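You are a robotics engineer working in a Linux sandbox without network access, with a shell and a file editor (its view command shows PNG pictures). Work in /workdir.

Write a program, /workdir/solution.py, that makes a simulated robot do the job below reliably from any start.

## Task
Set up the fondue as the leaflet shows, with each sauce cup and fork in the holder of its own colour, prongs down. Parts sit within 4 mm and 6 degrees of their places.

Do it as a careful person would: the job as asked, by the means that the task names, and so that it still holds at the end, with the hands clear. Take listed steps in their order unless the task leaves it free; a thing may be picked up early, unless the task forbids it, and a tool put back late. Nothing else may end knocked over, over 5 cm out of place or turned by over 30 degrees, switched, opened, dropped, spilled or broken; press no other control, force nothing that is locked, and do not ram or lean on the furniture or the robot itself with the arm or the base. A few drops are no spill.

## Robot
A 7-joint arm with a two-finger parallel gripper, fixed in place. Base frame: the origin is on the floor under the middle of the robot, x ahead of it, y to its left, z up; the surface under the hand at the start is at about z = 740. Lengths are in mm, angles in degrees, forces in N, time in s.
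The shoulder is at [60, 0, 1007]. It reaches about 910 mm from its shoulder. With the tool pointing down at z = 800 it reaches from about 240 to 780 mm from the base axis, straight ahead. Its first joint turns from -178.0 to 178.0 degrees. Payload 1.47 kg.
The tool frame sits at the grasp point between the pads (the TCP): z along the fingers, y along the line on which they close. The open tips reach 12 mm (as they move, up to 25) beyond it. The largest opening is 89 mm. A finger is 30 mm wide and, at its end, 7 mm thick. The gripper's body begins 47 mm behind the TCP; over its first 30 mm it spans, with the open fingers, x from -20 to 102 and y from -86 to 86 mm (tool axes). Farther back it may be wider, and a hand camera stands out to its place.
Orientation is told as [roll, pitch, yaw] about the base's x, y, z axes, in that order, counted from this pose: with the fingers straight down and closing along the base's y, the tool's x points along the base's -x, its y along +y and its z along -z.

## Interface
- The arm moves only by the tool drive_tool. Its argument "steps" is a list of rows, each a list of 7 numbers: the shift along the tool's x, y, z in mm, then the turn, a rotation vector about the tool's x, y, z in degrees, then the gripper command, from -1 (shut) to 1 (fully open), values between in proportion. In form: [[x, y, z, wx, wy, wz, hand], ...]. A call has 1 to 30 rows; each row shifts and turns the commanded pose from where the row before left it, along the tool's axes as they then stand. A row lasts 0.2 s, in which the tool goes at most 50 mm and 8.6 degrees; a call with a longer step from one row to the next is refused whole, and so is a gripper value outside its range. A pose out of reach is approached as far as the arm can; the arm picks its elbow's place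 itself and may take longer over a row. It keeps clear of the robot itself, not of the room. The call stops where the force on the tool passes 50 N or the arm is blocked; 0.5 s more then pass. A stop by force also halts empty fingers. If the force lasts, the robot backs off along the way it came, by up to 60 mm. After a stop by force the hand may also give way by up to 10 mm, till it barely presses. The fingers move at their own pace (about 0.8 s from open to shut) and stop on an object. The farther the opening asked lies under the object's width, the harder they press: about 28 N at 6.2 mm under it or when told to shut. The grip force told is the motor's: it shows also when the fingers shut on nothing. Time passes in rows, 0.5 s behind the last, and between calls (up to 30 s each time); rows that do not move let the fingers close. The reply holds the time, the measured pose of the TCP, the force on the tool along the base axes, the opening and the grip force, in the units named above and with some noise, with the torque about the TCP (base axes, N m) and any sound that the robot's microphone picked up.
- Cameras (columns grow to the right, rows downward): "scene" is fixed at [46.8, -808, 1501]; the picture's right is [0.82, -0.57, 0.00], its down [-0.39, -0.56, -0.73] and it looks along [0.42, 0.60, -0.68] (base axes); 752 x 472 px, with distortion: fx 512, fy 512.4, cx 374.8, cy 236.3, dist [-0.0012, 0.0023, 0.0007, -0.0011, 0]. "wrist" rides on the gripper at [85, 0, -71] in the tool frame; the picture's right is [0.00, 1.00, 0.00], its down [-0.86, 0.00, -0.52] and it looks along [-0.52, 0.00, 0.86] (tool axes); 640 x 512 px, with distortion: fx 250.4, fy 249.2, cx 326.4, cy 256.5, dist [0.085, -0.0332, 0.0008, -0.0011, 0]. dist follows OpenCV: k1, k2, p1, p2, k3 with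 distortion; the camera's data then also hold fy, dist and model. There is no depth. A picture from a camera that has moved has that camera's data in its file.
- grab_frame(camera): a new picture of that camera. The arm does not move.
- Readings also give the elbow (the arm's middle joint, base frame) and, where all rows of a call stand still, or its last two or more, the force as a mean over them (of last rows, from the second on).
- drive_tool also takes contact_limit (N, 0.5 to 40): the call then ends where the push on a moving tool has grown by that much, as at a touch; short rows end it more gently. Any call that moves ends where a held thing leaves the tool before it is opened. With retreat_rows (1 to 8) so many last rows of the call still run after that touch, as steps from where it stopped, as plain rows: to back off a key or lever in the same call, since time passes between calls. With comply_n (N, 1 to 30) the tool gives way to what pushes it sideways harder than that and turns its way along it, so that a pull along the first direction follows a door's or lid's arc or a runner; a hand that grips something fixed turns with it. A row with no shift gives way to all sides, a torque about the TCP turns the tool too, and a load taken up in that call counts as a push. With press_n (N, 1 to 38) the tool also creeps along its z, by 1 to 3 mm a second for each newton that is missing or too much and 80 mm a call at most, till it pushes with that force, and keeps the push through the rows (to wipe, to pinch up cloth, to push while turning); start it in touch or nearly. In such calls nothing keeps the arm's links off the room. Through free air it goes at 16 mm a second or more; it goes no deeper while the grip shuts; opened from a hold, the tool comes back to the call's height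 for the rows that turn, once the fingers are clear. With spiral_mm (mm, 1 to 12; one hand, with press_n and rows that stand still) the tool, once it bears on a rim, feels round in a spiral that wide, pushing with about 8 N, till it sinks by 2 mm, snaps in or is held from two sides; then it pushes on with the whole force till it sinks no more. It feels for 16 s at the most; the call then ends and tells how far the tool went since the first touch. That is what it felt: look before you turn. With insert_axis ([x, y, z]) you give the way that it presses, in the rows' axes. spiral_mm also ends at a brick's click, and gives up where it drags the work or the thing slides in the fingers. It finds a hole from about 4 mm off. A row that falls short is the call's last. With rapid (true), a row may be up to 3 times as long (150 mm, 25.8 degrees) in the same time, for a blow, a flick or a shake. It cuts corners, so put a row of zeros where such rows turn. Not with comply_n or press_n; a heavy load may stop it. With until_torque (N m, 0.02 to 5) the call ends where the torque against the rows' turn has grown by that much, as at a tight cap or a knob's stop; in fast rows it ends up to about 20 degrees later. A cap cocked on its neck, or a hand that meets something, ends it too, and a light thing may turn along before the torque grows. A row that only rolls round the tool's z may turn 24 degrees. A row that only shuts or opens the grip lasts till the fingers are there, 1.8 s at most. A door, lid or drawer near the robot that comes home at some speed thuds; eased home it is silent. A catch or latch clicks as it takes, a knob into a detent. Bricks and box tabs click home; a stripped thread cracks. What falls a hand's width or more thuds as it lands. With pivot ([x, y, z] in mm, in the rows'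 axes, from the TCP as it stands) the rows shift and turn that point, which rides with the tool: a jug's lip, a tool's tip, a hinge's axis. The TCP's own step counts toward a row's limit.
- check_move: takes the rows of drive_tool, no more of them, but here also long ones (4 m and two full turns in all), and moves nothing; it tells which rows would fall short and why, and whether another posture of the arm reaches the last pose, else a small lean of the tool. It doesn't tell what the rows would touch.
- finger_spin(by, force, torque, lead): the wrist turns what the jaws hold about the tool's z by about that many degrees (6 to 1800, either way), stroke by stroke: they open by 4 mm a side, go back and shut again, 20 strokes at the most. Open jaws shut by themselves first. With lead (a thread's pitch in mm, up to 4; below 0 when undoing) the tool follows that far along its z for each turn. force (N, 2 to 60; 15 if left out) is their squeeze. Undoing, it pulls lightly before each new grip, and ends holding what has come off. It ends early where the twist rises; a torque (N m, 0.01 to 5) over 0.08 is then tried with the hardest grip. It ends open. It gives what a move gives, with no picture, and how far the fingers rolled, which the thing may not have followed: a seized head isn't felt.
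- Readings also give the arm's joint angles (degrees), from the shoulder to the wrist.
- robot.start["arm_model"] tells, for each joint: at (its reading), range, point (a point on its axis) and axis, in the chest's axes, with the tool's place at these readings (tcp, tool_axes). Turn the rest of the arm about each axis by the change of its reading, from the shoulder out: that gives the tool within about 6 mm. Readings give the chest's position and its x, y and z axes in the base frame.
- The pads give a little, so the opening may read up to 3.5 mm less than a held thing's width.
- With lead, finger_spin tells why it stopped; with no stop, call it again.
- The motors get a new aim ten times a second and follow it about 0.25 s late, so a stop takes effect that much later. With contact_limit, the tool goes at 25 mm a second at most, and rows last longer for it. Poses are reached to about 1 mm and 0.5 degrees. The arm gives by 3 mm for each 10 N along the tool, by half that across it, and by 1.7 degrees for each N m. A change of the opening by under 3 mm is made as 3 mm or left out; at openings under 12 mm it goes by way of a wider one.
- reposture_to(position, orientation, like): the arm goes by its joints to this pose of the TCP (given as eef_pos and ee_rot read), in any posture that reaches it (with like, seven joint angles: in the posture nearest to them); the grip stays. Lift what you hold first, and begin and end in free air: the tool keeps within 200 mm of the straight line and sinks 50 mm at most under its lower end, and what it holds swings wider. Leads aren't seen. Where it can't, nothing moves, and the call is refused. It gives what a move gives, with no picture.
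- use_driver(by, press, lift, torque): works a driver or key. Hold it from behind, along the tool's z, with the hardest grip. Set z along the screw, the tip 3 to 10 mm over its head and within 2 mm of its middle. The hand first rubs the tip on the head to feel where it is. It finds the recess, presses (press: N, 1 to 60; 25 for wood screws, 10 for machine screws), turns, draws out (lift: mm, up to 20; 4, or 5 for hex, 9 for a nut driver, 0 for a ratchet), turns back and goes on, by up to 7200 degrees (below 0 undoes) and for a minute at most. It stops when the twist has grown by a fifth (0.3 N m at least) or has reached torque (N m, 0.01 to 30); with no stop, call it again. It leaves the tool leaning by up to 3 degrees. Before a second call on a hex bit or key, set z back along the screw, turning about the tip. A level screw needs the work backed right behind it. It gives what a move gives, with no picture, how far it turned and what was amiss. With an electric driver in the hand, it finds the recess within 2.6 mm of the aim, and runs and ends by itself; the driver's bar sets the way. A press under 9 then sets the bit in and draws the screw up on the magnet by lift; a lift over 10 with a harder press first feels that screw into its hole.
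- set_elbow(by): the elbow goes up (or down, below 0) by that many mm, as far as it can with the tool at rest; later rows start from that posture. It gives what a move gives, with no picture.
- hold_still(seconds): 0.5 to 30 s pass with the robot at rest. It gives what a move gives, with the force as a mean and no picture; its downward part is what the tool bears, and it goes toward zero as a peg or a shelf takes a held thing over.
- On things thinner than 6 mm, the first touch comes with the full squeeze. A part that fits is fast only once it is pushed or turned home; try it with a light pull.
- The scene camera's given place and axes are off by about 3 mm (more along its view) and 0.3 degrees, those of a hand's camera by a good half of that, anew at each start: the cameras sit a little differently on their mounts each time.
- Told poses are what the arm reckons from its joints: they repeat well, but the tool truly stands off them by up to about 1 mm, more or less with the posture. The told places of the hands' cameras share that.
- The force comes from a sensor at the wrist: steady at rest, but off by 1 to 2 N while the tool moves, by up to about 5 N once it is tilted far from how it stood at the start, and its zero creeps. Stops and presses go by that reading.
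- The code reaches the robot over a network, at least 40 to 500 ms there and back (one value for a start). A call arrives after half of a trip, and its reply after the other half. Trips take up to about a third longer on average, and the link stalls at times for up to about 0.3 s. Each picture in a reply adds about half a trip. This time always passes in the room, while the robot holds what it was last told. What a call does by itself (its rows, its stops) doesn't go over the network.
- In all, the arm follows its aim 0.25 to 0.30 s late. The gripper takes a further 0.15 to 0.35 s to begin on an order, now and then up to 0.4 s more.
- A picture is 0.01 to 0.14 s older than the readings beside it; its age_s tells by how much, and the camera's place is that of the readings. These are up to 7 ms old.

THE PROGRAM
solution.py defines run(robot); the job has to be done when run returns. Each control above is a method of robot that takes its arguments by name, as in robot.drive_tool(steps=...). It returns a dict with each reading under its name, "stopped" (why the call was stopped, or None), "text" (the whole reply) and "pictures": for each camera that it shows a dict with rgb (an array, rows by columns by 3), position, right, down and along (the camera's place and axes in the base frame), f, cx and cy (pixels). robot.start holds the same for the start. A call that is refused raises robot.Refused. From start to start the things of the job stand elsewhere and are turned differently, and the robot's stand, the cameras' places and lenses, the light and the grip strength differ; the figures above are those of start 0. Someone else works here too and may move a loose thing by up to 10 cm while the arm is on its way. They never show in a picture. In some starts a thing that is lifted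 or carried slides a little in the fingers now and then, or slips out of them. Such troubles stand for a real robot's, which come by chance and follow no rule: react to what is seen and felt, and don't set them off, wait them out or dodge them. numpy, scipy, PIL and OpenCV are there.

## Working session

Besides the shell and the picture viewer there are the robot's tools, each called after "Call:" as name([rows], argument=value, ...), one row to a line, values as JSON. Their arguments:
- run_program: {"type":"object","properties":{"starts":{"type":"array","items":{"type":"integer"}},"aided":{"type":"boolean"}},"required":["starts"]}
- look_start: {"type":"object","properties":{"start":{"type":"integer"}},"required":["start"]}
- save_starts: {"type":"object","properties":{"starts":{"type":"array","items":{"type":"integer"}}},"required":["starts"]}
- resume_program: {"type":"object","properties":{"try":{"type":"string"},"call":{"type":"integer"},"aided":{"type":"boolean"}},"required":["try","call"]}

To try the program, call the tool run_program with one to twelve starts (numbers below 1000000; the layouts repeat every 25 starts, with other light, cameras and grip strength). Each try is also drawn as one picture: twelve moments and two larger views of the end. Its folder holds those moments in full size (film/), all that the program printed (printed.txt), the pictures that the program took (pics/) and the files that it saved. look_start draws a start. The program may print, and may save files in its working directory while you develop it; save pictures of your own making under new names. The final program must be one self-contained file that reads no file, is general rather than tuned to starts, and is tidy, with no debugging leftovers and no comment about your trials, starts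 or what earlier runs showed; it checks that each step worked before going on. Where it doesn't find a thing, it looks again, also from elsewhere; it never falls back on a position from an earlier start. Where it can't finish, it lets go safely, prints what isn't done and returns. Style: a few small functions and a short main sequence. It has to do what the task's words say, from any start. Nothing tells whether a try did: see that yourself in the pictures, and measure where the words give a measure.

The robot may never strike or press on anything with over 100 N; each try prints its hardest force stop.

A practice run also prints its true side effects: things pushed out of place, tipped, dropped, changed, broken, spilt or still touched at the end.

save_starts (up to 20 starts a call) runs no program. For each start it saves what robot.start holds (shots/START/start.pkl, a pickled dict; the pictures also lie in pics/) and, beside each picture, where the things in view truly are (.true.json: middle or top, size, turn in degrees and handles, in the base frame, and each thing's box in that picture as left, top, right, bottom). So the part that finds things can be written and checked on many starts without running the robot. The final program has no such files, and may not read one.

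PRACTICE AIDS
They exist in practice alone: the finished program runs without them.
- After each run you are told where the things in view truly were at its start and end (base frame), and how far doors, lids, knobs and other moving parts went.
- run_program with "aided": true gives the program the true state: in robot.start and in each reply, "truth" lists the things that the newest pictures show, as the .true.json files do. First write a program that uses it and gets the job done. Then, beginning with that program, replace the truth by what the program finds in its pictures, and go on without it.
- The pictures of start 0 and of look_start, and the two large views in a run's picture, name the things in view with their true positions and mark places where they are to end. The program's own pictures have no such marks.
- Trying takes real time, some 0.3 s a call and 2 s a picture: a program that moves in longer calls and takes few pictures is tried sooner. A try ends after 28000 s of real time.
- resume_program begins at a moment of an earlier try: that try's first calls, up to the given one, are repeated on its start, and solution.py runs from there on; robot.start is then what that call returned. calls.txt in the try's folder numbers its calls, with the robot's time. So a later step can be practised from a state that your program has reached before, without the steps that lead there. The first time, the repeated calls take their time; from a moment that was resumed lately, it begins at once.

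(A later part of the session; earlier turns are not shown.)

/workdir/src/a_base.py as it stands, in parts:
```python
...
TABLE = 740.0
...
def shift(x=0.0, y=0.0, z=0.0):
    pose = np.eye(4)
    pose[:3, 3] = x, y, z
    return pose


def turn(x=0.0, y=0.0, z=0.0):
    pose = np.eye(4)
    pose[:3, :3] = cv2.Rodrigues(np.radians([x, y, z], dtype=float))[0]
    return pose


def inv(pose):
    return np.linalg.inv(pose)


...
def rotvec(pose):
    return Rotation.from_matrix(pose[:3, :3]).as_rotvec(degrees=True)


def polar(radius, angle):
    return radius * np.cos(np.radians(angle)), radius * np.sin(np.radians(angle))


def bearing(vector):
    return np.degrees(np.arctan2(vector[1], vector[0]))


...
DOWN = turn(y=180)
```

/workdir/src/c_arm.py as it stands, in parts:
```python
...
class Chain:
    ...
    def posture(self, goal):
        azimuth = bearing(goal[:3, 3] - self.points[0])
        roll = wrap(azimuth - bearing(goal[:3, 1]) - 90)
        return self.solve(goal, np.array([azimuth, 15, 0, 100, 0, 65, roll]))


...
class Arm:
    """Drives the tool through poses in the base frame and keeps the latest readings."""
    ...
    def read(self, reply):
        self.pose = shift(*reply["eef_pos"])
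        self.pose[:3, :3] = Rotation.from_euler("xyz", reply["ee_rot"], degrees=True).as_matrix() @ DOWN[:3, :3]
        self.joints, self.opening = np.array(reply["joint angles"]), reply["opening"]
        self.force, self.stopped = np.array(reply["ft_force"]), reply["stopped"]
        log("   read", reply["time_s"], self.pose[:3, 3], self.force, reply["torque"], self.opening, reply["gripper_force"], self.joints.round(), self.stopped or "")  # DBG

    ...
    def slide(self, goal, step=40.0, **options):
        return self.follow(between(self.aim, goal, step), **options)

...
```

View /workdir/v/a.png

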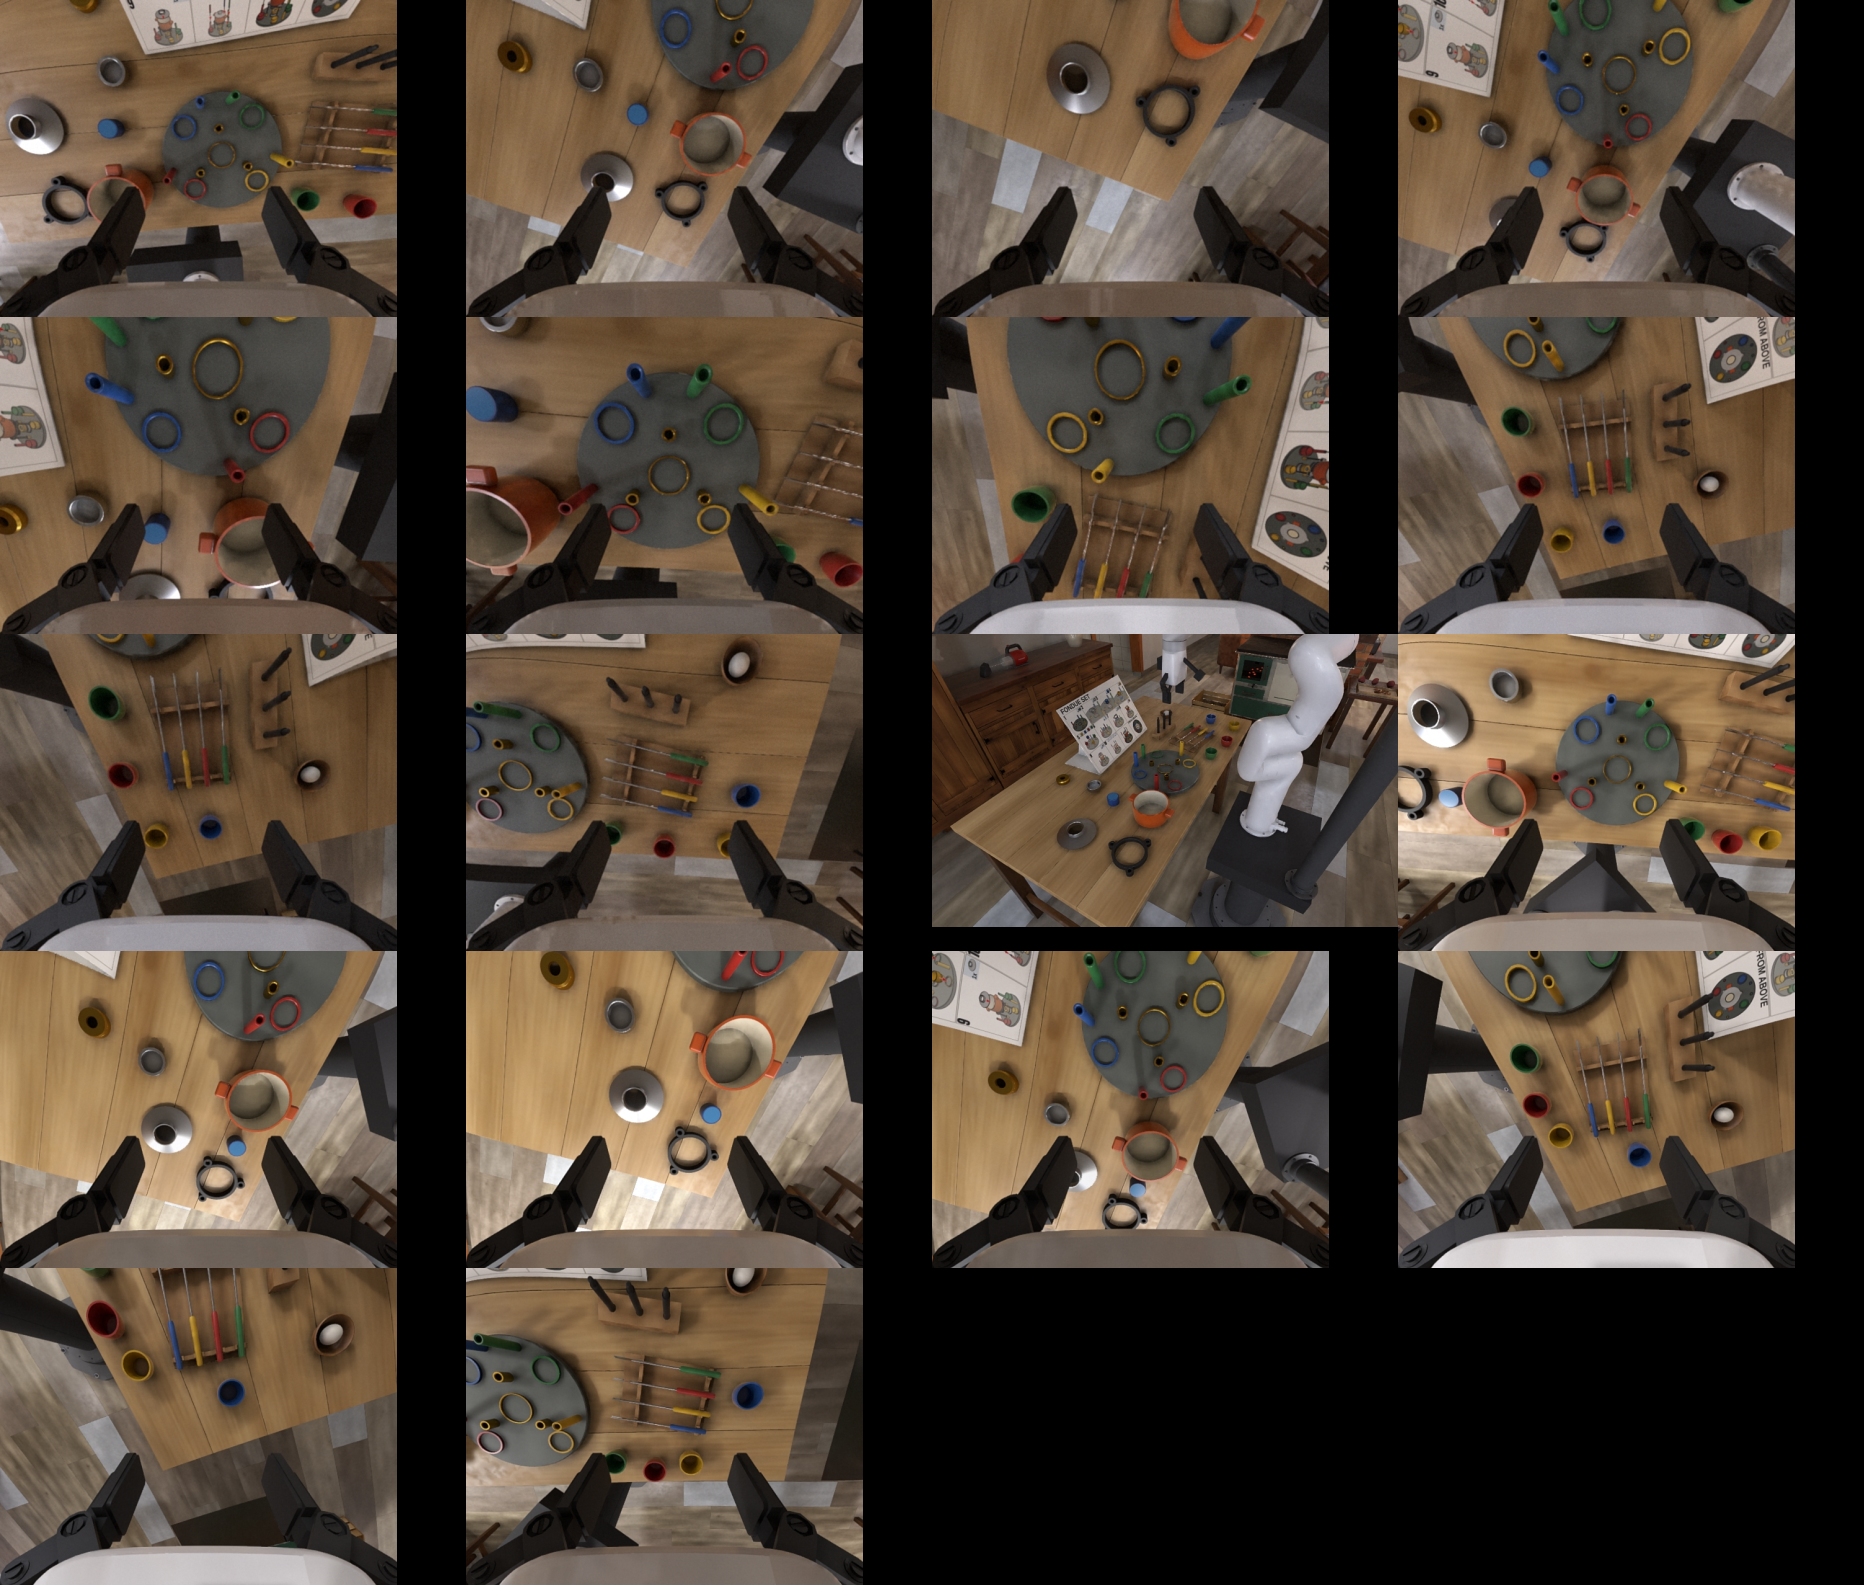

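```bash
cd /workdir; cat > src/dbg.py <<'E'
np.set_printoptions(precision=1, suppress=True, linewidth=200)
_LOG = open("log.txt", "w")
def log(*a):
    print(*[round(float(x), 2) if isinstance(x, (float, np.floating)) else x for x in a], file=_LOG, flush=True)
E
cat > body.py <<'E'
EYE=np.array([85,0,-71.]); SIGHT=np.array([-.5152,0,.8571])
def eye_at(p,yaw,pitch):
    return shift(*p)@turn(z=yaw)@turn(y=pitch)@DOWN@shift(*-EYE)
def run(robot):
    a=Arm(robot)
    sc=robot.start['pictures']['scene']; c=sc['position']+sc['along']*(TABLE-sc['position'][2])/sc['along'][2]
    az=bearing(c)
    def go(T):
        while (q:=a.chain.posture(T)) is None: T=shift(*polar(-20,bearing(T[:3,3])))@T
        angles = Rotation.from_matrix(T[:3, :3] @ DOWN[:3, :3]).as_euler("xyz", degrees=True)
        a.read(robot.reposture_to(position=T[:3,3].tolist(),orientation=angles.tolist(),like=q.tolist())); a.aim=T
        log('err',T[:3,3]-a.pose[:3,3],rotvec(T@inv(a.pose)),q-a.joints)
        robot.grab_frame(camera='wrist')
    a.slide(shift(z=max(0,1060-a.pose[2,3]))@a.aim)
    go(eye_at([*polar(560,az),1140],az+180,18))
    t=robot.start['truth'][0]; S=shift(*t['centre'][:2],TABLE)@turn(z=t['yaw']+90)
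    for u,v,z,yaw,pitch in ((20,-260,370,250,15),(70,-350,370,170,15),(10,70,270,270,15),(70,0,270,180,15),(10,-70,270,90,15),(40,200,370,110,15),(80,330,370,200,15)):
        go(S@eye_at([u,v,z],yaw,pitch))
E
cat src/a_base.py src/dbg.py src/c_arm.py body.py > solution.py
```

```text
(no output)
```

Call:
run_program(starts=[101,103,105,106,110,111,114,117,118,119,121,123], aided=true)

```text
start 101: the program ran to its end; ended at 24 s after 17 calls; force stops 0; side effects: none; picture: runs/008_start101/film.png
truly, at the start (base frame, mm): soapstone fondue slab middle [480.0, 0.0, 784.0], turned -90.0 degrees; burner cup middle [614.0, 195.0, 749.0], turned -97.0 degrees; fuel tin middle [560.0, 380.0, 756.0], turned -1.0 degrees; burner crown middle [623.0, 304.0, 748.0], turned -51.0 degrees; iron leg middle [631.0, -225.0, 798.0], turned -70.0 degrees; iron leg middle [647.0, -272.0, 798.0], turned -70.0 degrees; iron leg middle [664.0, -319.0, 798.0], turned -70.0 degrees; pot ring middle [403.0, 506.0, 748.0], turned 32.0 degrees; fondue pot middle [409.0, 272.0, 777.0], turned -31.0 degrees; splash guard middle [695.0, 471.0, 756.0], turned 136.0 degrees; green sauce cup middle [358.0, -225.0, 758.0], turned -63.0 degrees; red sauce cup middle [644.0, -499.0, 758.0], turned 179.0 degrees; blue sauce cup middle [345.0, -318.0, 758.0], turned -76.0 degrees; yellow sauce cup middle [423.0, -493.0, 758.0], turned -82.0 degrees; blue fondue fork middle [439.0, -314.0, 762.0], turned 3.0 degrees; yellow fondue fork middle [481.0, -312.0, 762.0], turned 3.0 degrees
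truly, at the end (base frame, mm): soapstone fondue slab middle [480.0, 0.0, 784.0], turned -90.0 degrees; burner cup middle [614.0, 195.0, 749.0], turned -97.0 degrees; fuel tin middle [560.0, 380.0, 756.0], turned -1.0 degrees; burner crown middle [623.0, 304.0, 748.0], turned -51.0 degrees; iron leg middle [631.0, -225.0, 798.0], turned -70.0 degrees; iron leg middle [647.0, -272.0, 798.0], turned -70.0 degrees; iron leg middle [664.0, -319.0, 798.0], turned -70.0 degrees; pot ring middle [403.0, 506.0, 748.0], turned 32.0 degrees; fondue pot middle [409.0, 272.0, 777.0], turned -31.0 degrees; splash guard middle [695.0, 471.0, 756.0], turned 136.0 degrees; green sauce cup middle [358.0, -225.0, 758.0], turned -63.0 degrees; red sauce cup middle [644.0, -499.0, 758.0], turned 179.0 degrees; blue sauce cup middle [345.0, -318.0, 758.0], turned -76.0 degrees; yellow sauce cup middle [423.0, -493.0, 758.0], turned -82.0 degrees; blue fondue fork middle [439.0, -314.0, 762.0], turned 3.0 degrees; yellow fondue fork middle [481.0, -312.0, 762.0], turned 3.0 degrees

start 103: the program ran to its end; ended at 28 s after 17 calls; force stops 0; side effects: none; picture: runs/008_start103/film.png
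truly, at the start (base frame, mm): soapstone fondue slab middle [480.0, 0.0, 784.0], turned -90.0 degrees; burner cup middle [634.0, 196.0, 749.0], turned -88.0 degrees; fuel tin middle [681.0, 305.0, 756.0], turned 71.0 degrees; burner crown middle [513.0, 262.0, 748.0], turned -100.0 degrees; iron leg middle [647.0, -208.0, 798.0], turned -104.0 degrees; iron leg middle [635.0, -257.0, 798.0], turned -104.0 degrees; iron leg middle [623.0, -305.0, 798.0], turned -104.0 degrees; pot ring middle [327.0, 444.0, 748.0], turned 161.0 degrees; fondue pot middle [372.0, 265.0, 777.0], turned 0.0 degrees; splash guard middle [556.0, 384.0, 756.0], turned 79.0 degrees; green sauce cup middle [323.0, -195.0, 758.0], turned -93.0 degrees; red sauce cup middle [325.0, -402.0, 758.0], turned -62.0 degrees; blue sauce cup middle [419.0, -485.0, 758.0], turned 86.0 degrees; yellow sauce cup middle [319.0, -501.0, 758.0], turned -116.0 degrees; blue fondue fork middle [421.0, -284.0, 762.0], turned -6.0 degrees; yellow fondue fork middle [463.0, -289.0, 762.0], turned -6.0 degrees
truly, at the end (base frame, mm): soapstone fondue slab middle [480.0, 0.0, 784.0], turned -90.0 degrees; burner cup middle [634.0, 196.0, 749.0], turned -88.0 degrees; fuel tin middle [681.0, 305.0, 756.0], turned 71.0 degrees; burner crown middle [513.0, 262.0, 748.0], turned -100.0 degrees; iron leg middle [635.0, -257.0, 798.0], turned -104.0 degrees; iron leg middle [623.0, -305.0, 798.0], turned -104.0 degrees; pot ring middle [327.0, 444.0, 748.0], turned 161.0 degrees; fondue pot middle [372.0, 265.0, 777.0], turned 0.0 degrees; splash guard middle [556.0, 384.0, 756.0], turned 79.0 degrees; green sauce cup middle [323.0, -195.0, 758.0], turned -93.0 degrees; red sauce cup middle [325.0, -402.0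, 758.0], turned -62.0 degrees; blue sauce cup middle [419.0, -485.0, 758.0], turned 86.0 degrees; yellow sauce cup middle [319.0, -501.0, 758.0], turned -116.0 degrees; blue fondue fork middle [421.0, -284.0, 762.0], turned -6.0 degrees; yellow fondue fork middle [463.0, -289.0, 762.0], turned -6.0 degrees; red fondue fork middle [505.0, -294.0, 762.0], turned -6.0 degrees

start 105: the program ran to its end; ended at 27 s after 17 calls; force stops 0; side effects: none; picture: runs/008_start105/film.png
truly, at the start (base frame, mm): soapstone fondue slab middle [525.0, -89.0, 784.0], turned -93.0 degrees; burner cup middle [684.0, 121.0, 749.0], turned 110.0 degrees; fuel tin middle [680.0, 228.0, 756.0], turned -33.0 degrees; burner crown middle [532.0, 135.0, 748.0], turned 152.0 degrees; iron leg middle [644.0, -293.0, 798.0], turned -80.0 degrees; iron leg middle [653.0, -342.0, 798.0], turned -80.0 degrees; iron leg middle [662.0, -391.0, 798.0], turned -80.0 degrees; pot ring middle [409.0, 372.0, 748.0], turned 146.0 degrees; fondue pot middle [375.0, 173.0, 777.0], turned 0.0 degrees; splash guard middle [700.0, 397.0, 756.0], turned 11.0 degrees; green sauce cup middle [328.0, -269.0, 758.0], turned -95.0 degrees; red sauce cup middle [359.0, -380.0, 758.0], turned -101.0 degrees; blue sauce cup middle [349.0, -461.0, 758.0], turned -76.0 degrees; yellow sauce cup middle [389.0, -572.0, 758.0], turned 80.0 degrees; blue fondue fork middle [425.0, -415.0, 762.0], turned 2.0 degrees; yellow fondue fork middle [467.0, -414.0, 762.0], turned 2.0 degrees
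truly, at the end (base frame, mm): soapstone fondue slab middle [525.0, -89.0, 784.0], turned -93.0 degrees; burner cup middle [684.0, 121.0, 749.0], turned 110.0 degrees; fuel tin middle [680.0, 228.0, 756.0], turned -33.0 degrees; burner crown middle [532.0, 135.0, 748.0], turned 152.0 degrees; iron leg middle [644.0, -293.0, 798.0], turned -80.0 degrees; iron leg middle [653.0, -342.0, 798.0], turned -80.0 degrees; iron leg middle [662.0, -391.0, 798.0], turned -80.0 degrees; pot ring middle [409.0, 372.0, 748.0], turned 146.0 degrees; fondue pot middle [375.0, 173.0, 777.0], turned 0.0 degrees; splash guard middle [700.0, 397.0, 756.0], turned 11.0 degrees; green sauce cup middle [328.0, -269.0, 758.0], turned -95.0 degrees; red sauce cup middle [359.0, -380.0, 758.0], turned -101.0 degrees; blue sauce cup middle [349.0, -461.0, 758.0], turned -76.0 degrees; yellow sauce cup middle [389.0, -572.0, 758.0], turned 80.0 degrees; blue fondue fork middle [425.0, -415.0, 762.0], turned 2.0 degrees; yellow fondue fork middle [467.0, -414.0, 762.0], turned 2.0 degrees

start 106: the program ran to its end; ended at 27 s after 17 calls; force stops 0; side effects: none; picture: runs/008_start106/film.png
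truly, at the start (base frame, mm): soapstone fondue slab middle [500.0, -96.0, 784.0], turned -93.0 degrees; burner cup middle [614.0, 120.0, 749.0], turned -89.0 degrees; fuel tin middle [736.0, 140.0, 756.0], turned 105.0 degrees; burner crown middle [532.0, 110.0, 748.0], turned -79.0 degrees; iron leg middle [640.0, -318.0, 798.0], turned -89.0 degrees; iron leg middle [641.0, -368.0, 798.0], turned -89.0 degrees; iron leg middle [642.0, -418.0, 798.0], turned -89.0 degrees; pot ring middle [397.0, 361.0, 748.0], turned 51.0 degrees; fondue pot middle [390.0, 160.0, 777.0], turned -1.0 degrees; splash guard middle [727.0, 321.0, 756.0], turned -124.0 degrees; green sauce cup middle [342.0, -472.0, 758.0], turned -163.0 degrees; red sauce cup middle [330.0, -388.0, 758.0], turned -105.0 degrees; blue sauce cup middle [483.0, -596.0, 758.0], turned -120.0 degrees; yellow sauce cup middle [367.0, -643.0, 758.0], turned -83.0 degrees; blue fondue fork middle [429.0, -430.0, 762.0], turned 14.0 degrees; yellow fondue fork middle [470.0, -420.0, 762.0], turned 14.0 degrees
truly, at the end (base frame, mm): soapstone fondue slab middle [500.0, -96.0, 784.0], turned -93.0 degrees; burner cup middle [614.0, 120.0, 749.0], turned -89.0 degrees; fuel tin middle [736.0, 140.0, 756.0], turned 105.0 degrees; burner crown middle [532.0, 110.0, 748.0], turned -79.0 degrees; iron leg middle [641.0, -368.0, 798.0], turned -89.0 degrees; iron leg middle [642.0, -418.0, 798.0], turned -89.0 degrees; pot ring middle [397.0, 361.0, 748.0], turned 51.0 degrees; fondue pot middle [390.0, 160.0, 777.0], turned -1.0 degrees; splash guard middle [727.0, 321.0, 756.0], turned -124.0 degrees; green sauce cup middle [342.0, -472.0, 758.0], turned -163.0 degrees; red sauce cup middle [330.0,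 -388.0, 758.0], turned -105.0 degrees; blue sauce cup middle [483.0, -596.0, 758.0], turned -120.0 degrees; yellow sauce cup middle [367.0, -643.0, 758.0], turned -83.0 degrees; blue fondue fork middle [429.0, -430.0, 762.0], turned 14.0 degrees; yellow fondue fork middle [470.0, -420.0, 762.0], turned 14.0 degrees; red fondue fork middle [511.0, -410.0, 762.0], turned 14.0 degrees

start 110: the program ran to its end; ended at 25 s after 17 calls; force stops 0; side effects: none; picture: runs/008_start110/film.png
truly, at the start (base frame, mm): soapstone fondue slab middle [462.0, -123.0, 784.0], turned -90.0 degrees; burner cup middle [672.0, 167.0, 749.0], turned -8.0 degrees; fuel tin middle [659.0, 35.0, 756.0], turned -114.0 degrees; burner crown middle [570.0, 187.0, 748.0], turned 163.0 degrees; iron leg middle [633.0, -369.0, 798.0], turned -69.0 degrees; iron leg middle [651.0, -416.0, 798.0], turned -69.0 degrees; iron leg middle [669.0, -463.0, 798.0], turned -69.0 degrees; pot ring middle [409.0, 310.0, 748.0], turned 69.0 degrees; fondue pot middle [392.0, 116.0, 777.0], turned 3.0 degrees; splash guard middle [707.0, 306.0, 756.0], turned -141.0 degrees; green sauce cup middle [546.0, -615.0, 758.0], turned -121.0 degrees; red sauce cup middle [317.0, -470.0, 758.0], turned 82.0 degrees; blue sauce cup middle [346.0, -568.0, 758.0], turned -52.0 degrees; yellow sauce cup middle [340.0, -706.0, 758.0], turned -75.0 degrees; blue fondue fork middle [438.0, -449.0, 762.0], turned 3.0 degrees; yellow fondue fork middle [480.0, -447.0, 762.0], turned 3.0 degrees
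truly, at the end (base frame, mm): soapstone fondue slab middle [462.0, -123.0, 784.0], turned -90.0 degrees; burner cup middle [672.0, 167.0, 749.0], turned -8.0 degrees; fuel tin middle [659.0, 35.0, 756.0], turned -114.0 degrees; burner crown middle [570.0, 187.0, 748.0], turned 163.0 degrees; pot ring middle [409.0, 310.0, 748.0], turned 69.0 degrees; fondue pot middle [392.0, 116.0, 777.0], turned 3.0 degrees; splash guard middle [707.0, 306.0, 756.0], turned -141.0 degrees; green sauce cup middle [546.0, -615.0, 758.0], turned -121.0 degrees; red sauce cup middle [317.0, -470.0, 758.0], turned 82.0 degrees; blue sauce cup middle [346.0, -568.0, 758.0], turned -52.0 degrees; yellow sauce cup middle [340.0, -706.0, 758.0], turned -75.0 degrees; blue fondue fork middle [438.0, -449.0, 762.0], turned 3.0 degrees; yellow fondue fork middle [480.0, -447.0, 762.0], turned 3.0 degrees; red fondue fork middle [522.0, -445.0, 762.0], turned 3.0 degrees; green fondue fork middle [565.0, -443.0, 762.0], turned -177.0 degrees

start 111: the program ran to its end; ended at 22 s after 17 calls; force stops 0; side effects: none; picture: runs/008_start111/film.png
truly, at the start (base frame, mm): soapstone fondue slab middle [444.0, 314.0, 784.0], turned -43.0 degrees; burner cup middle [382.0, 699.0, 749.0], turned 128.0 degrees; fuel tin middle [488.0, 558.0, 756.0], turned -71.0 degrees; burner crown middle [310.0, 570.0, 748.0], turned -38.0 degrees; iron leg middle [718.0, 257.0, 798.0], turned -25.0 degrees; iron leg middle [764.0, 236.0, 798.0], turned -25.0 degrees; iron leg middle [809.0, 215.0, 798.0], turned -25.0 degrees; pot ring middle [33.0, 607.0, 748.0], turned -79.0 degrees; fondue pot middle [191.0, 434.0, 777.0], turned 50.0 degrees; splash guard middle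 [199.0, 724.0, 756.0], turned 66.0 degrees; green sauce cup middle [483.0, 80.0, 758.0], turned -45.0 degrees; red sauce cup middle [508.0, -11.0, 758.0], turned -59.0 degrees; blue sauce cup middle [590.0, -48.0, 758.0], turned -12.0 degrees; yellow sauce cup middle [639.0, -138.0, 758.0], turned 16.0 degrees; blue fondue fork middle [639.0, 45.0, 762.0], turned 43.0 degrees; yellow fondue fork middle [670.0, 74.0, 762.0], turned 43.0 degrees
truly, at the end (base frame, mm): soapstone fondue slab middle [444.0, 314.0, 784.0], turned -43.0 degrees; burner cup middle [382.0, 699.0, 749.0], turned 128.0 degrees; fuel tin middle [488.0, 558.0, 756.0], turned -71.0 degrees; burner crown middle [310.0, 570.0, 748.0], turned -38.0 degrees; iron leg middle [718.0, 257.0, 798.0], turned -25.0 degrees; iron leg middle [764.0, 236.0, 798.0], turned -25.0 degrees; iron leg middle [809.0, 215.0, 798.0], turned -25.0 degrees; pot ring middle [33.0, 607.0, 748.0], turned -79.0 degrees; fondue pot middle [191.0, 434.0, 777.0], turned 50.0 degrees; splash guard middle [199.0, 724.0, 756.0], turned 66.0 degrees; green sauce cup middle [483.0, 80.0, 758.0], turned -45.0 degrees; red sauce cup middle [508.0, -11.0, 758.0], turned -59.0 degrees; blue sauce cup middle [590.0, -48.0, 758.0], turned -12.0 degrees; yellow sauce cup middle [639.0, -138.0, 758.0], turned 16.0 degrees; blue fondue fork middle [639.0, 45.0, 762.0], turned 43.0 degrees; yellow fondue fork middle [670.0, 74.0, 762.0], turned 43.0 degrees

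start 114: the program ran to its end; ended at 24 s after 17 calls; force stops 0; side effects: none; picture: runs/008_start114/film.png
truly, at the start (base frame, mm): soapstone fondue slab middle [486.0, -42.0, 784.0], turned -92.0 degrees; burner cup middle [675.0, 164.0, 749.0], turned -64.0 degrees; fuel tin middle [813.0, 219.0, 756.0], turned -164.0 degrees; burner crown middle [579.0, 214.0, 748.0], turned -18.0 degrees; iron leg middle [659.0, -250.0, 798.0], turned -78.0 degrees; iron leg middle [670.0, -299.0, 798.0], turned -78.0 degrees; iron leg middle [680.0, -348.0, 798.0], turned -78.0 degrees; pot ring middle [433.0, 395.0, 748.0], turned -103.0 degrees; fondue pot middle [383.0, 199.0, 777.0], turned -5.0 degrees; splash guard middle [633.0, 395.0, 756.0], turned -23.0 degrees; green sauce cup middle [342.0, -237.0, 758.0], turned -84.0 degrees; red sauce cup middle [366.0, -324.0, 758.0], turned -75.0 degrees; blue sauce cup middle [360.0, -415.0, 758.0], turned 171.0 degrees; yellow sauce cup middle [350.0, -605.0, 758.0], turned 129.0 degrees; blue fondue fork middle [456.0, -343.0, 762.0], turned -1.0 degrees; yellow fondue fork middle [498.0, -343.0, 762.0], turned -1.0 degrees
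truly, at the end (base frame, mm): soapstone fondue slab middle [486.0, -42.0, 784.0], turned -92.0 degrees; burner cup middle [675.0, 164.0, 749.0], turned -64.0 degrees; fuel tin middle [813.0, 219.0, 756.0], turned -164.0 degrees; burner crown middle [579.0, 214.0, 748.0], turned -18.0 degrees; iron leg middle [659.0, -250.0, 798.0], turned -78.0 degrees; iron leg middle [670.0, -299.0, 798.0], turned -78.0 degrees; iron leg middle [680.0, -348.0, 798.0], turned -78.0 degrees; pot ring middle [433.0, 395.0, 748.0], turned -103.0 degrees; fondue pot middle [383.0, 199.0, 777.0], turned -5.0 degrees; splash guard middle [633.0, 395.0, 756.0], turned -23.0 degrees; green sauce cup middle [342.0, -237.0, 758.0], turned -84.0 degrees; red sauce cup middle [366.0, -324.0, 758.0], turned -75.0 degrees; blue sauce cup middle [360.0, -415.0, 758.0], turned 171.0 degrees; yellow sauce cup middle [350.0, -605.0, 758.0], turned 129.0 degrees; blue fondue fork middle [456.0, -343.0, 762.0], turned -1.0 degrees; yellow fondue fork middle [498.0, -343.0, 762.0], turned -1.0 degrees

start 117: the program ran to its end; ended at 28 s after 17 calls; force stops 0; side effects: none; picture: runs/008_start117/film.png
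truly, at the start (base frame, mm): soapstone fondue slab middle [350.0, 363.0, 784.0], turned -42.0 degrees; burner cup middle [249.0, 577.0, 749.0], turned 149.0 degrees; fuel tin middle [342.0, 664.0, 756.0], turned 20.0 degrees; burner crown middle [307.0, 777.0, 748.0], turned -91.0 degrees; iron leg middle [644.0, 327.0, 798.0], turned -23.0 degrees; iron leg middle [690.0, 307.0, 798.0], turned -23.0 degrees; iron leg middle [737.0, 288.0, 798.0], turned -23.0 degrees; pot ring middle [-19.0, 623.0, 748.0], turned -50.0 degrees; fondue pot middle [120.0, 511.0, 777.0], turned 43.0 degrees; splash guard middle [127.0, 772.0, 756.0], turned -136.0 degrees; green sauce cup middle [430.0, 132.0, 758.0], turned -21.0 degrees; red sauce cup middle [749.0, 66.0, 758.0], turned 163.0 degrees; blue sauce cup middle [515.0, 28.0, 758.0], turned -58.0 degrees; yellow sauce cup middle [668.0, 5.0, 758.0], turned -47.0 degrees; blue fondue fork middle [542.0, 127.0, 762.0], turned 48.0 degrees; yellow fondue fork middle [570.0, 158.0, 762.0], turned 48.0 degrees
truly, at the end (base frame, mm): soapstone fondue slab middle [350.0, 363.0, 784.0], turned -42.0 degrees; burner cup middle [249.0, 577.0, 749.0], turned 149.0 degrees; fuel tin middle [342.0, 664.0, 756.0], turned 20.0 degrees; burner crown middle [307.0, 777.0, 748.0], turned -91.0 degrees; iron leg middle [644.0, 327.0, 798.0], turned -23.0 degrees; iron leg middle [690.0, 307.0, 798.0], turned -23.0 degrees; iron leg middle [737.0, 288.0, 798.0], turned -23.0 degrees; pot ring middle [-19.0, 623.0, 748.0], turned -50.0 degrees; fondue pot middle [120.0, 511.0, 777.0], turned 43.0 degrees; splash guard middle [127.0, 772.0, 756.0], turned -136.0 degrees; green sauce cup middle [430.0, 132.0, 758.0], turned -21.0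 degrees; red sauce cup middle [749.0, 66.0, 758.0], turned 163.0 degrees; blue sauce cup middle [515.0, 28.0, 758.0], turned -58.0 degrees; yellow sauce cup middle [668.0, 5.0, 758.0], turned -47.0 degrees; blue fondue fork middle [542.0, 127.0, 762.0], turned 48.0 degrees; yellow fondue fork middle [570.0, 158.0, 762.0], turned 48.0 degrees

start 118: the program ran to its end; ended at 28 s after 17 calls; force stops 0; side effects: none; picture: runs/008_start118/film.png
truly, at the start (base frame, mm): soapstone fondue slab middle [478.0, -97.0, 784.0], turned -91.0 degrees; burner cup middle [625.0, 115.0, 749.0], turned 136.0 degrees; fuel tin middle [708.0, 206.0, 756.0], turned -112.0 degrees; burner crown middle [535.0, 136.0, 748.0], turned -88.0 degrees; iron leg middle [666.0, -303.0, 798.0], turned -85.0 degrees; iron leg middle [671.0, -352.0, 798.0], turned -85.0 degrees; iron leg middle [675.0, -402.0, 798.0], turned -85.0 degrees; pot ring middle [400.0, 390.0, 748.0], turned -52.0 degrees; fondue pot middle [394.0, 180.0, 777.0], turned 170.0 degrees; splash guard middle [576.0, 339.0, 756.0], turned -93.0 degrees; green sauce cup middle [340.0, -291.0, 758.0], turned -101.0 degrees; red sauce cup middle [338.0, -376.0, 758.0], turned -118.0 degrees; blue sauce cup middle [303.0, -517.0, 758.0], turned -80.0 degrees; yellow sauce cup middle [368.0, -613.0, 758.0], turned -121.0 degrees; blue fondue fork middle [444.0, -430.0, 762.0], turned 6.0 degrees; yellow fondue fork middle [486.0, -426.0, 762.0], turned 6.0 degrees
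truly, at the end (base frame, mm): soapstone fondue slab middle [478.0, -97.0, 784.0], turned -91.0 degrees; burner cup middle [625.0, 115.0, 749.0], turned 136.0 degrees; fuel tin middle [708.0, 206.0, 756.0], turned -112.0 degrees; burner crown middle [535.0, 136.0, 748.0], turned -88.0 degrees; iron leg middle [666.0, -303.0, 798.0], turned -85.0 degrees; pot ring middle [400.0, 390.0, 748.0], turned -52.0 degrees; fondue pot middle [394.0, 180.0, 777.0], turned 170.0 degrees; splash guard middle [576.0, 339.0, 756.0], turned -93.0 degrees; green sauce cup middle [340.0, -291.0, 758.0], turned -101.0 degrees; red sauce cup middle [338.0, -376.0, 758.0], turned -118.0 degrees; blue sauce cup middle [303.0, -517.0, 758.0], turned -80.0 degrees; yellow sauce cup middle [368.0, -613.0, 758.0], turned -121.0 degrees; blue fondue fork middle [444.0, -430.0, 762.0], turned 6.0 degrees; yellow fondue fork middle [486.0, -426.0, 762.0], turned 6.0 degrees; red fondue fork middle [527.0, -422.0, 762.0], turned 6.0 degrees; green fondue fork middle [570.0, -418.0, 762.0], turned -174.0 degrees

start 119: the program ran to its end; ended at 24 s after 17 calls; force stops 0; side effects: none; picture: runs/008_start119/film.png
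truly, at the start (base frame, mm): soapstone fondue slab middle [498.0, -89.0, 784.0], turned -92.0 degrees; burner cup middle [647.0, 121.0, 749.0], turned -90.0 degrees; fuel tin middle [758.0, 208.0, 756.0], turned -35.0 degrees; burner crown middle [538.0, 141.0, 748.0], turned -120.0 degrees; iron leg middle [652.0, -310.0, 798.0], turned -77.0 degrees; iron leg middle [664.0, -358.0, 798.0], turned -77.0 degrees; iron leg middle [675.0, -407.0, 798.0], turned -77.0 degrees; pot ring middle [387.0, 351.0, 748.0], turned 52.0 degrees; fondue pot middle [385.0, 151.0, 777.0], turned -1.0 degrees; splash guard middle [610.0, 382.0, 756.0], turned -136.0 degrees; green sauce cup middle [351.0, -292.0, 758.0], turned -94.0 degrees; red sauce cup middle [326.0, -410.0, 758.0], turned 110.0 degrees; blue sauce cup middle [324.0, -540.0, 758.0], turned 21.0 degrees; yellow sauce cup middle [531.0, -651.0, 758.0], turned 84.0 degrees; blue fondue fork middle [434.0, -418.0, 762.0], turned -7.0 degrees; yellow fondue fork middle [475.0, -423.0, 762.0], turned -7.0 degrees
truly, at the end (base frame, mm): soapstone fondue slab middle [498.0, -89.0, 784.0], turned -92.0 degrees; burner cup middle [647.0, 121.0, 749.0], turned -90.0 degrees; fuel tin middle [758.0, 208.0, 756.0], turned -35.0 degrees; burner crown middle [538.0, 141.0, 748.0], turned -120.0 degrees; iron leg middle [652.0, -310.0, 798.0], turned -77.0 degrees; pot ring middle [387.0, 351.0, 748.0], turned 52.0 degrees; fondue pot middle [385.0, 151.0, 777.0], turned -1.0 degrees; splash guard middle [610.0, 382.0, 756.0], turned -136.0 degrees; green sauce cup middle [351.0, -292.0, 758.0], turned -94.0 degrees; red sauce cup middle [326.0, -410.0, 758.0], turned 110.0 degrees; blue sauce cup middle [324.0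, -540.0, 758.0], turned 21.0 degrees; yellow sauce cup middle [531.0, -651.0, 758.0], turned 84.0 degrees; blue fondue fork middle [434.0, -418.0, 762.0], turned -7.0 degrees; yellow fondue fork middle [475.0, -423.0, 762.0], turned -7.0 degrees; red fondue fork middle [517.0, -428.0, 762.0], turned -7.0 degrees; green fondue fork middle [560.0, -433.0, 762.0], turned 173.0 degrees

start 121: the program ran to its end; ended at 30 s after 17 calls; force stops 0; side effects: none; picture: runs/008_start121/film.png
truly, at the start (base frame, mm): soapstone fondue slab middle [481.0, -140.0, 784.0], turned -89.0 degrees; burner cup middle [625.0, 73.0, 749.0], turned -72.0 degrees; fuel tin middle [574.0, 222.0, 756.0], turned -165.0 degrees; burner crown middle [534.0, 106.0, 748.0], turned -48.0 degrees; iron leg middle [634.0, -338.0, 798.0], turned -74.0 degrees; iron leg middle [648.0, -386.0, 798.0], turned -74.0 degrees; iron leg middle [661.0, -434.0, 798.0], turned -74.0 degrees; pot ring middle [398.0, 257.0, 748.0], turned 179.0 degrees; fondue pot middle [392.0, 111.0, 777.0], turned -1.0 degrees; splash guard middle [747.0, 293.0, 756.0], turned 66.0 degrees; green sauce cup middle [360.0, -345.0, 758.0], turned -85.0 degrees; red sauce cup middle [335.0, -429.0, 758.0], turned 142.0 degrees; blue sauce cup middle [355.0, -518.0, 758.0], turned -80.0 degrees; yellow sauce cup middle [341.0, -668.0, 758.0], turned -50.0 degrees; blue fondue fork middle [426.0, -471.0, 762.0], turned -1.0 degrees; yellow fondue fork middle [468.0, -471.0, 762.0], turned -1.0 degrees
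truly, at the end (base frame, mm): soapstone fondue slab middle [481.0, -140.0, 784.0], turned -89.0 degrees; burner cup middle [625.0, 73.0, 749.0], turned -72.0 degrees; fuel tin middle [574.0, 222.0, 756.0], turned -165.0 degrees; burner crown middle [534.0, 106.0, 748.0], turned -48.0 degrees; iron leg middle [634.0, -338.0, 798.0], turned -74.0 degrees; iron leg middle [648.0, -386.0, 798.0], turned -74.0 degrees; iron leg middle [661.0, -434.0, 798.0], turned -74.0 degrees; pot ring middle [398.0, 257.0, 748.0], turned 179.0 degrees; fondue pot middle [392.0, 111.0, 777.0], turned -1.0 degrees; splash guard middle [747.0, 293.0, 756.0], turned 66.0 degrees; green sauce cup middle [360.0, -345.0, 758.0], turned -85.0 degrees; red sauce cup middle [335.0, -429.0, 758.0], turned 142.0 degrees; blue sauce cup middle [355.0, -518.0, 758.0], turned -80.0 degrees; yellow sauce cup middle [341.0, -668.0, 758.0], turned -50.0 degrees; blue fondue fork middle [426.0, -471.0, 762.0], turned -1.0 degrees; yellow fondue fork middle [468.0, -471.0, 762.0], turned -1.0 degrees

start 123: the program ran to its end; ended at 28 s after 17 calls; force stops 0; side effects: none; picture: runs/008_start123/film.png
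truly, at the start (base frame, mm): soapstone fondue slab middle [439.0, -84.0, 784.0], turned -89.0 degrees; burner cup middle [715.0, 191.0, 749.0], turned 87.0 degrees; fuel tin middle [614.0, 149.0, 756.0], turned -26.0 degrees; burner crown middle [647.0, 46.0, 748.0], turned -121.0 degrees; iron leg middle [642.0, -294.0, 798.0], turned -82.0 degrees; iron leg middle [649.0, -343.0, 798.0], turned -82.0 degrees; iron leg middle [656.0, -393.0, 798.0], turned -82.0 degrees; pot ring middle [406.0, 411.0, 748.0], turned -85.0 degrees; fondue pot middle [415.0, 181.0, 777.0], turned 88.0 degrees; splash guard middle [700.0, 331.0, 756.0], turned -43.0 degrees; green sauce cup middle [386.0, -282.0, 758.0], turned -84.0 degrees; red sauce cup middle [386.0, -461.0, 758.0], turned 92.0 degrees; blue sauce cup middle [308.0, -458.0, 758.0], turned 102.0 degrees; yellow sauce cup middle [573.0, -609.0, 758.0], turned -4.0 degrees; blue fondue fork middle [457.0, -376.0, 762.0], turned 0.0 degrees; yellow fondue fork middle [499.0, -375.0, 762.0], turned 0.0 degrees
truly, at the end (base frame, mm): soapstone fondue slab middle [439.0, -84.0, 784.0], turned -89.0 degrees; burner cup middle [715.0, 191.0, 749.0], turned 87.0 degrees; fuel tin middle [614.0, 149.0, 756.0], turned -26.0 degrees; burner crown middle [647.0, 46.0, 748.0], turned -121.0 degrees; pot ring middle [406.0, 411.0, 748.0], turned -85.0 degrees; fondue pot middle [415.0, 181.0, 777.0], turned 88.0 degrees; splash guard middle [700.0, 331.0, 756.0], turned -43.0 degrees; green sauce cup middle [386.0, -282.0, 758.0], turned -84.0 degrees; red sauce cup middle [386.0, -461.0, 758.0], turned 92.0 degrees; blue sauce cup middle [308.0, -458.0, 758.0], turned 102.0 degrees; blue fondue fork middle [457.0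, -376.0, 762.0], turned 0.0 degrees; yellow fondue fork middle [499.0, -375.0, 762.0], turned 0.0 degrees; red fondue fork middle [541.0, -375.0, 762.0], turned 0.0 degrees; green fondue fork middle [584.0, -375.0, 762.0], turned -180.0 degrees
```

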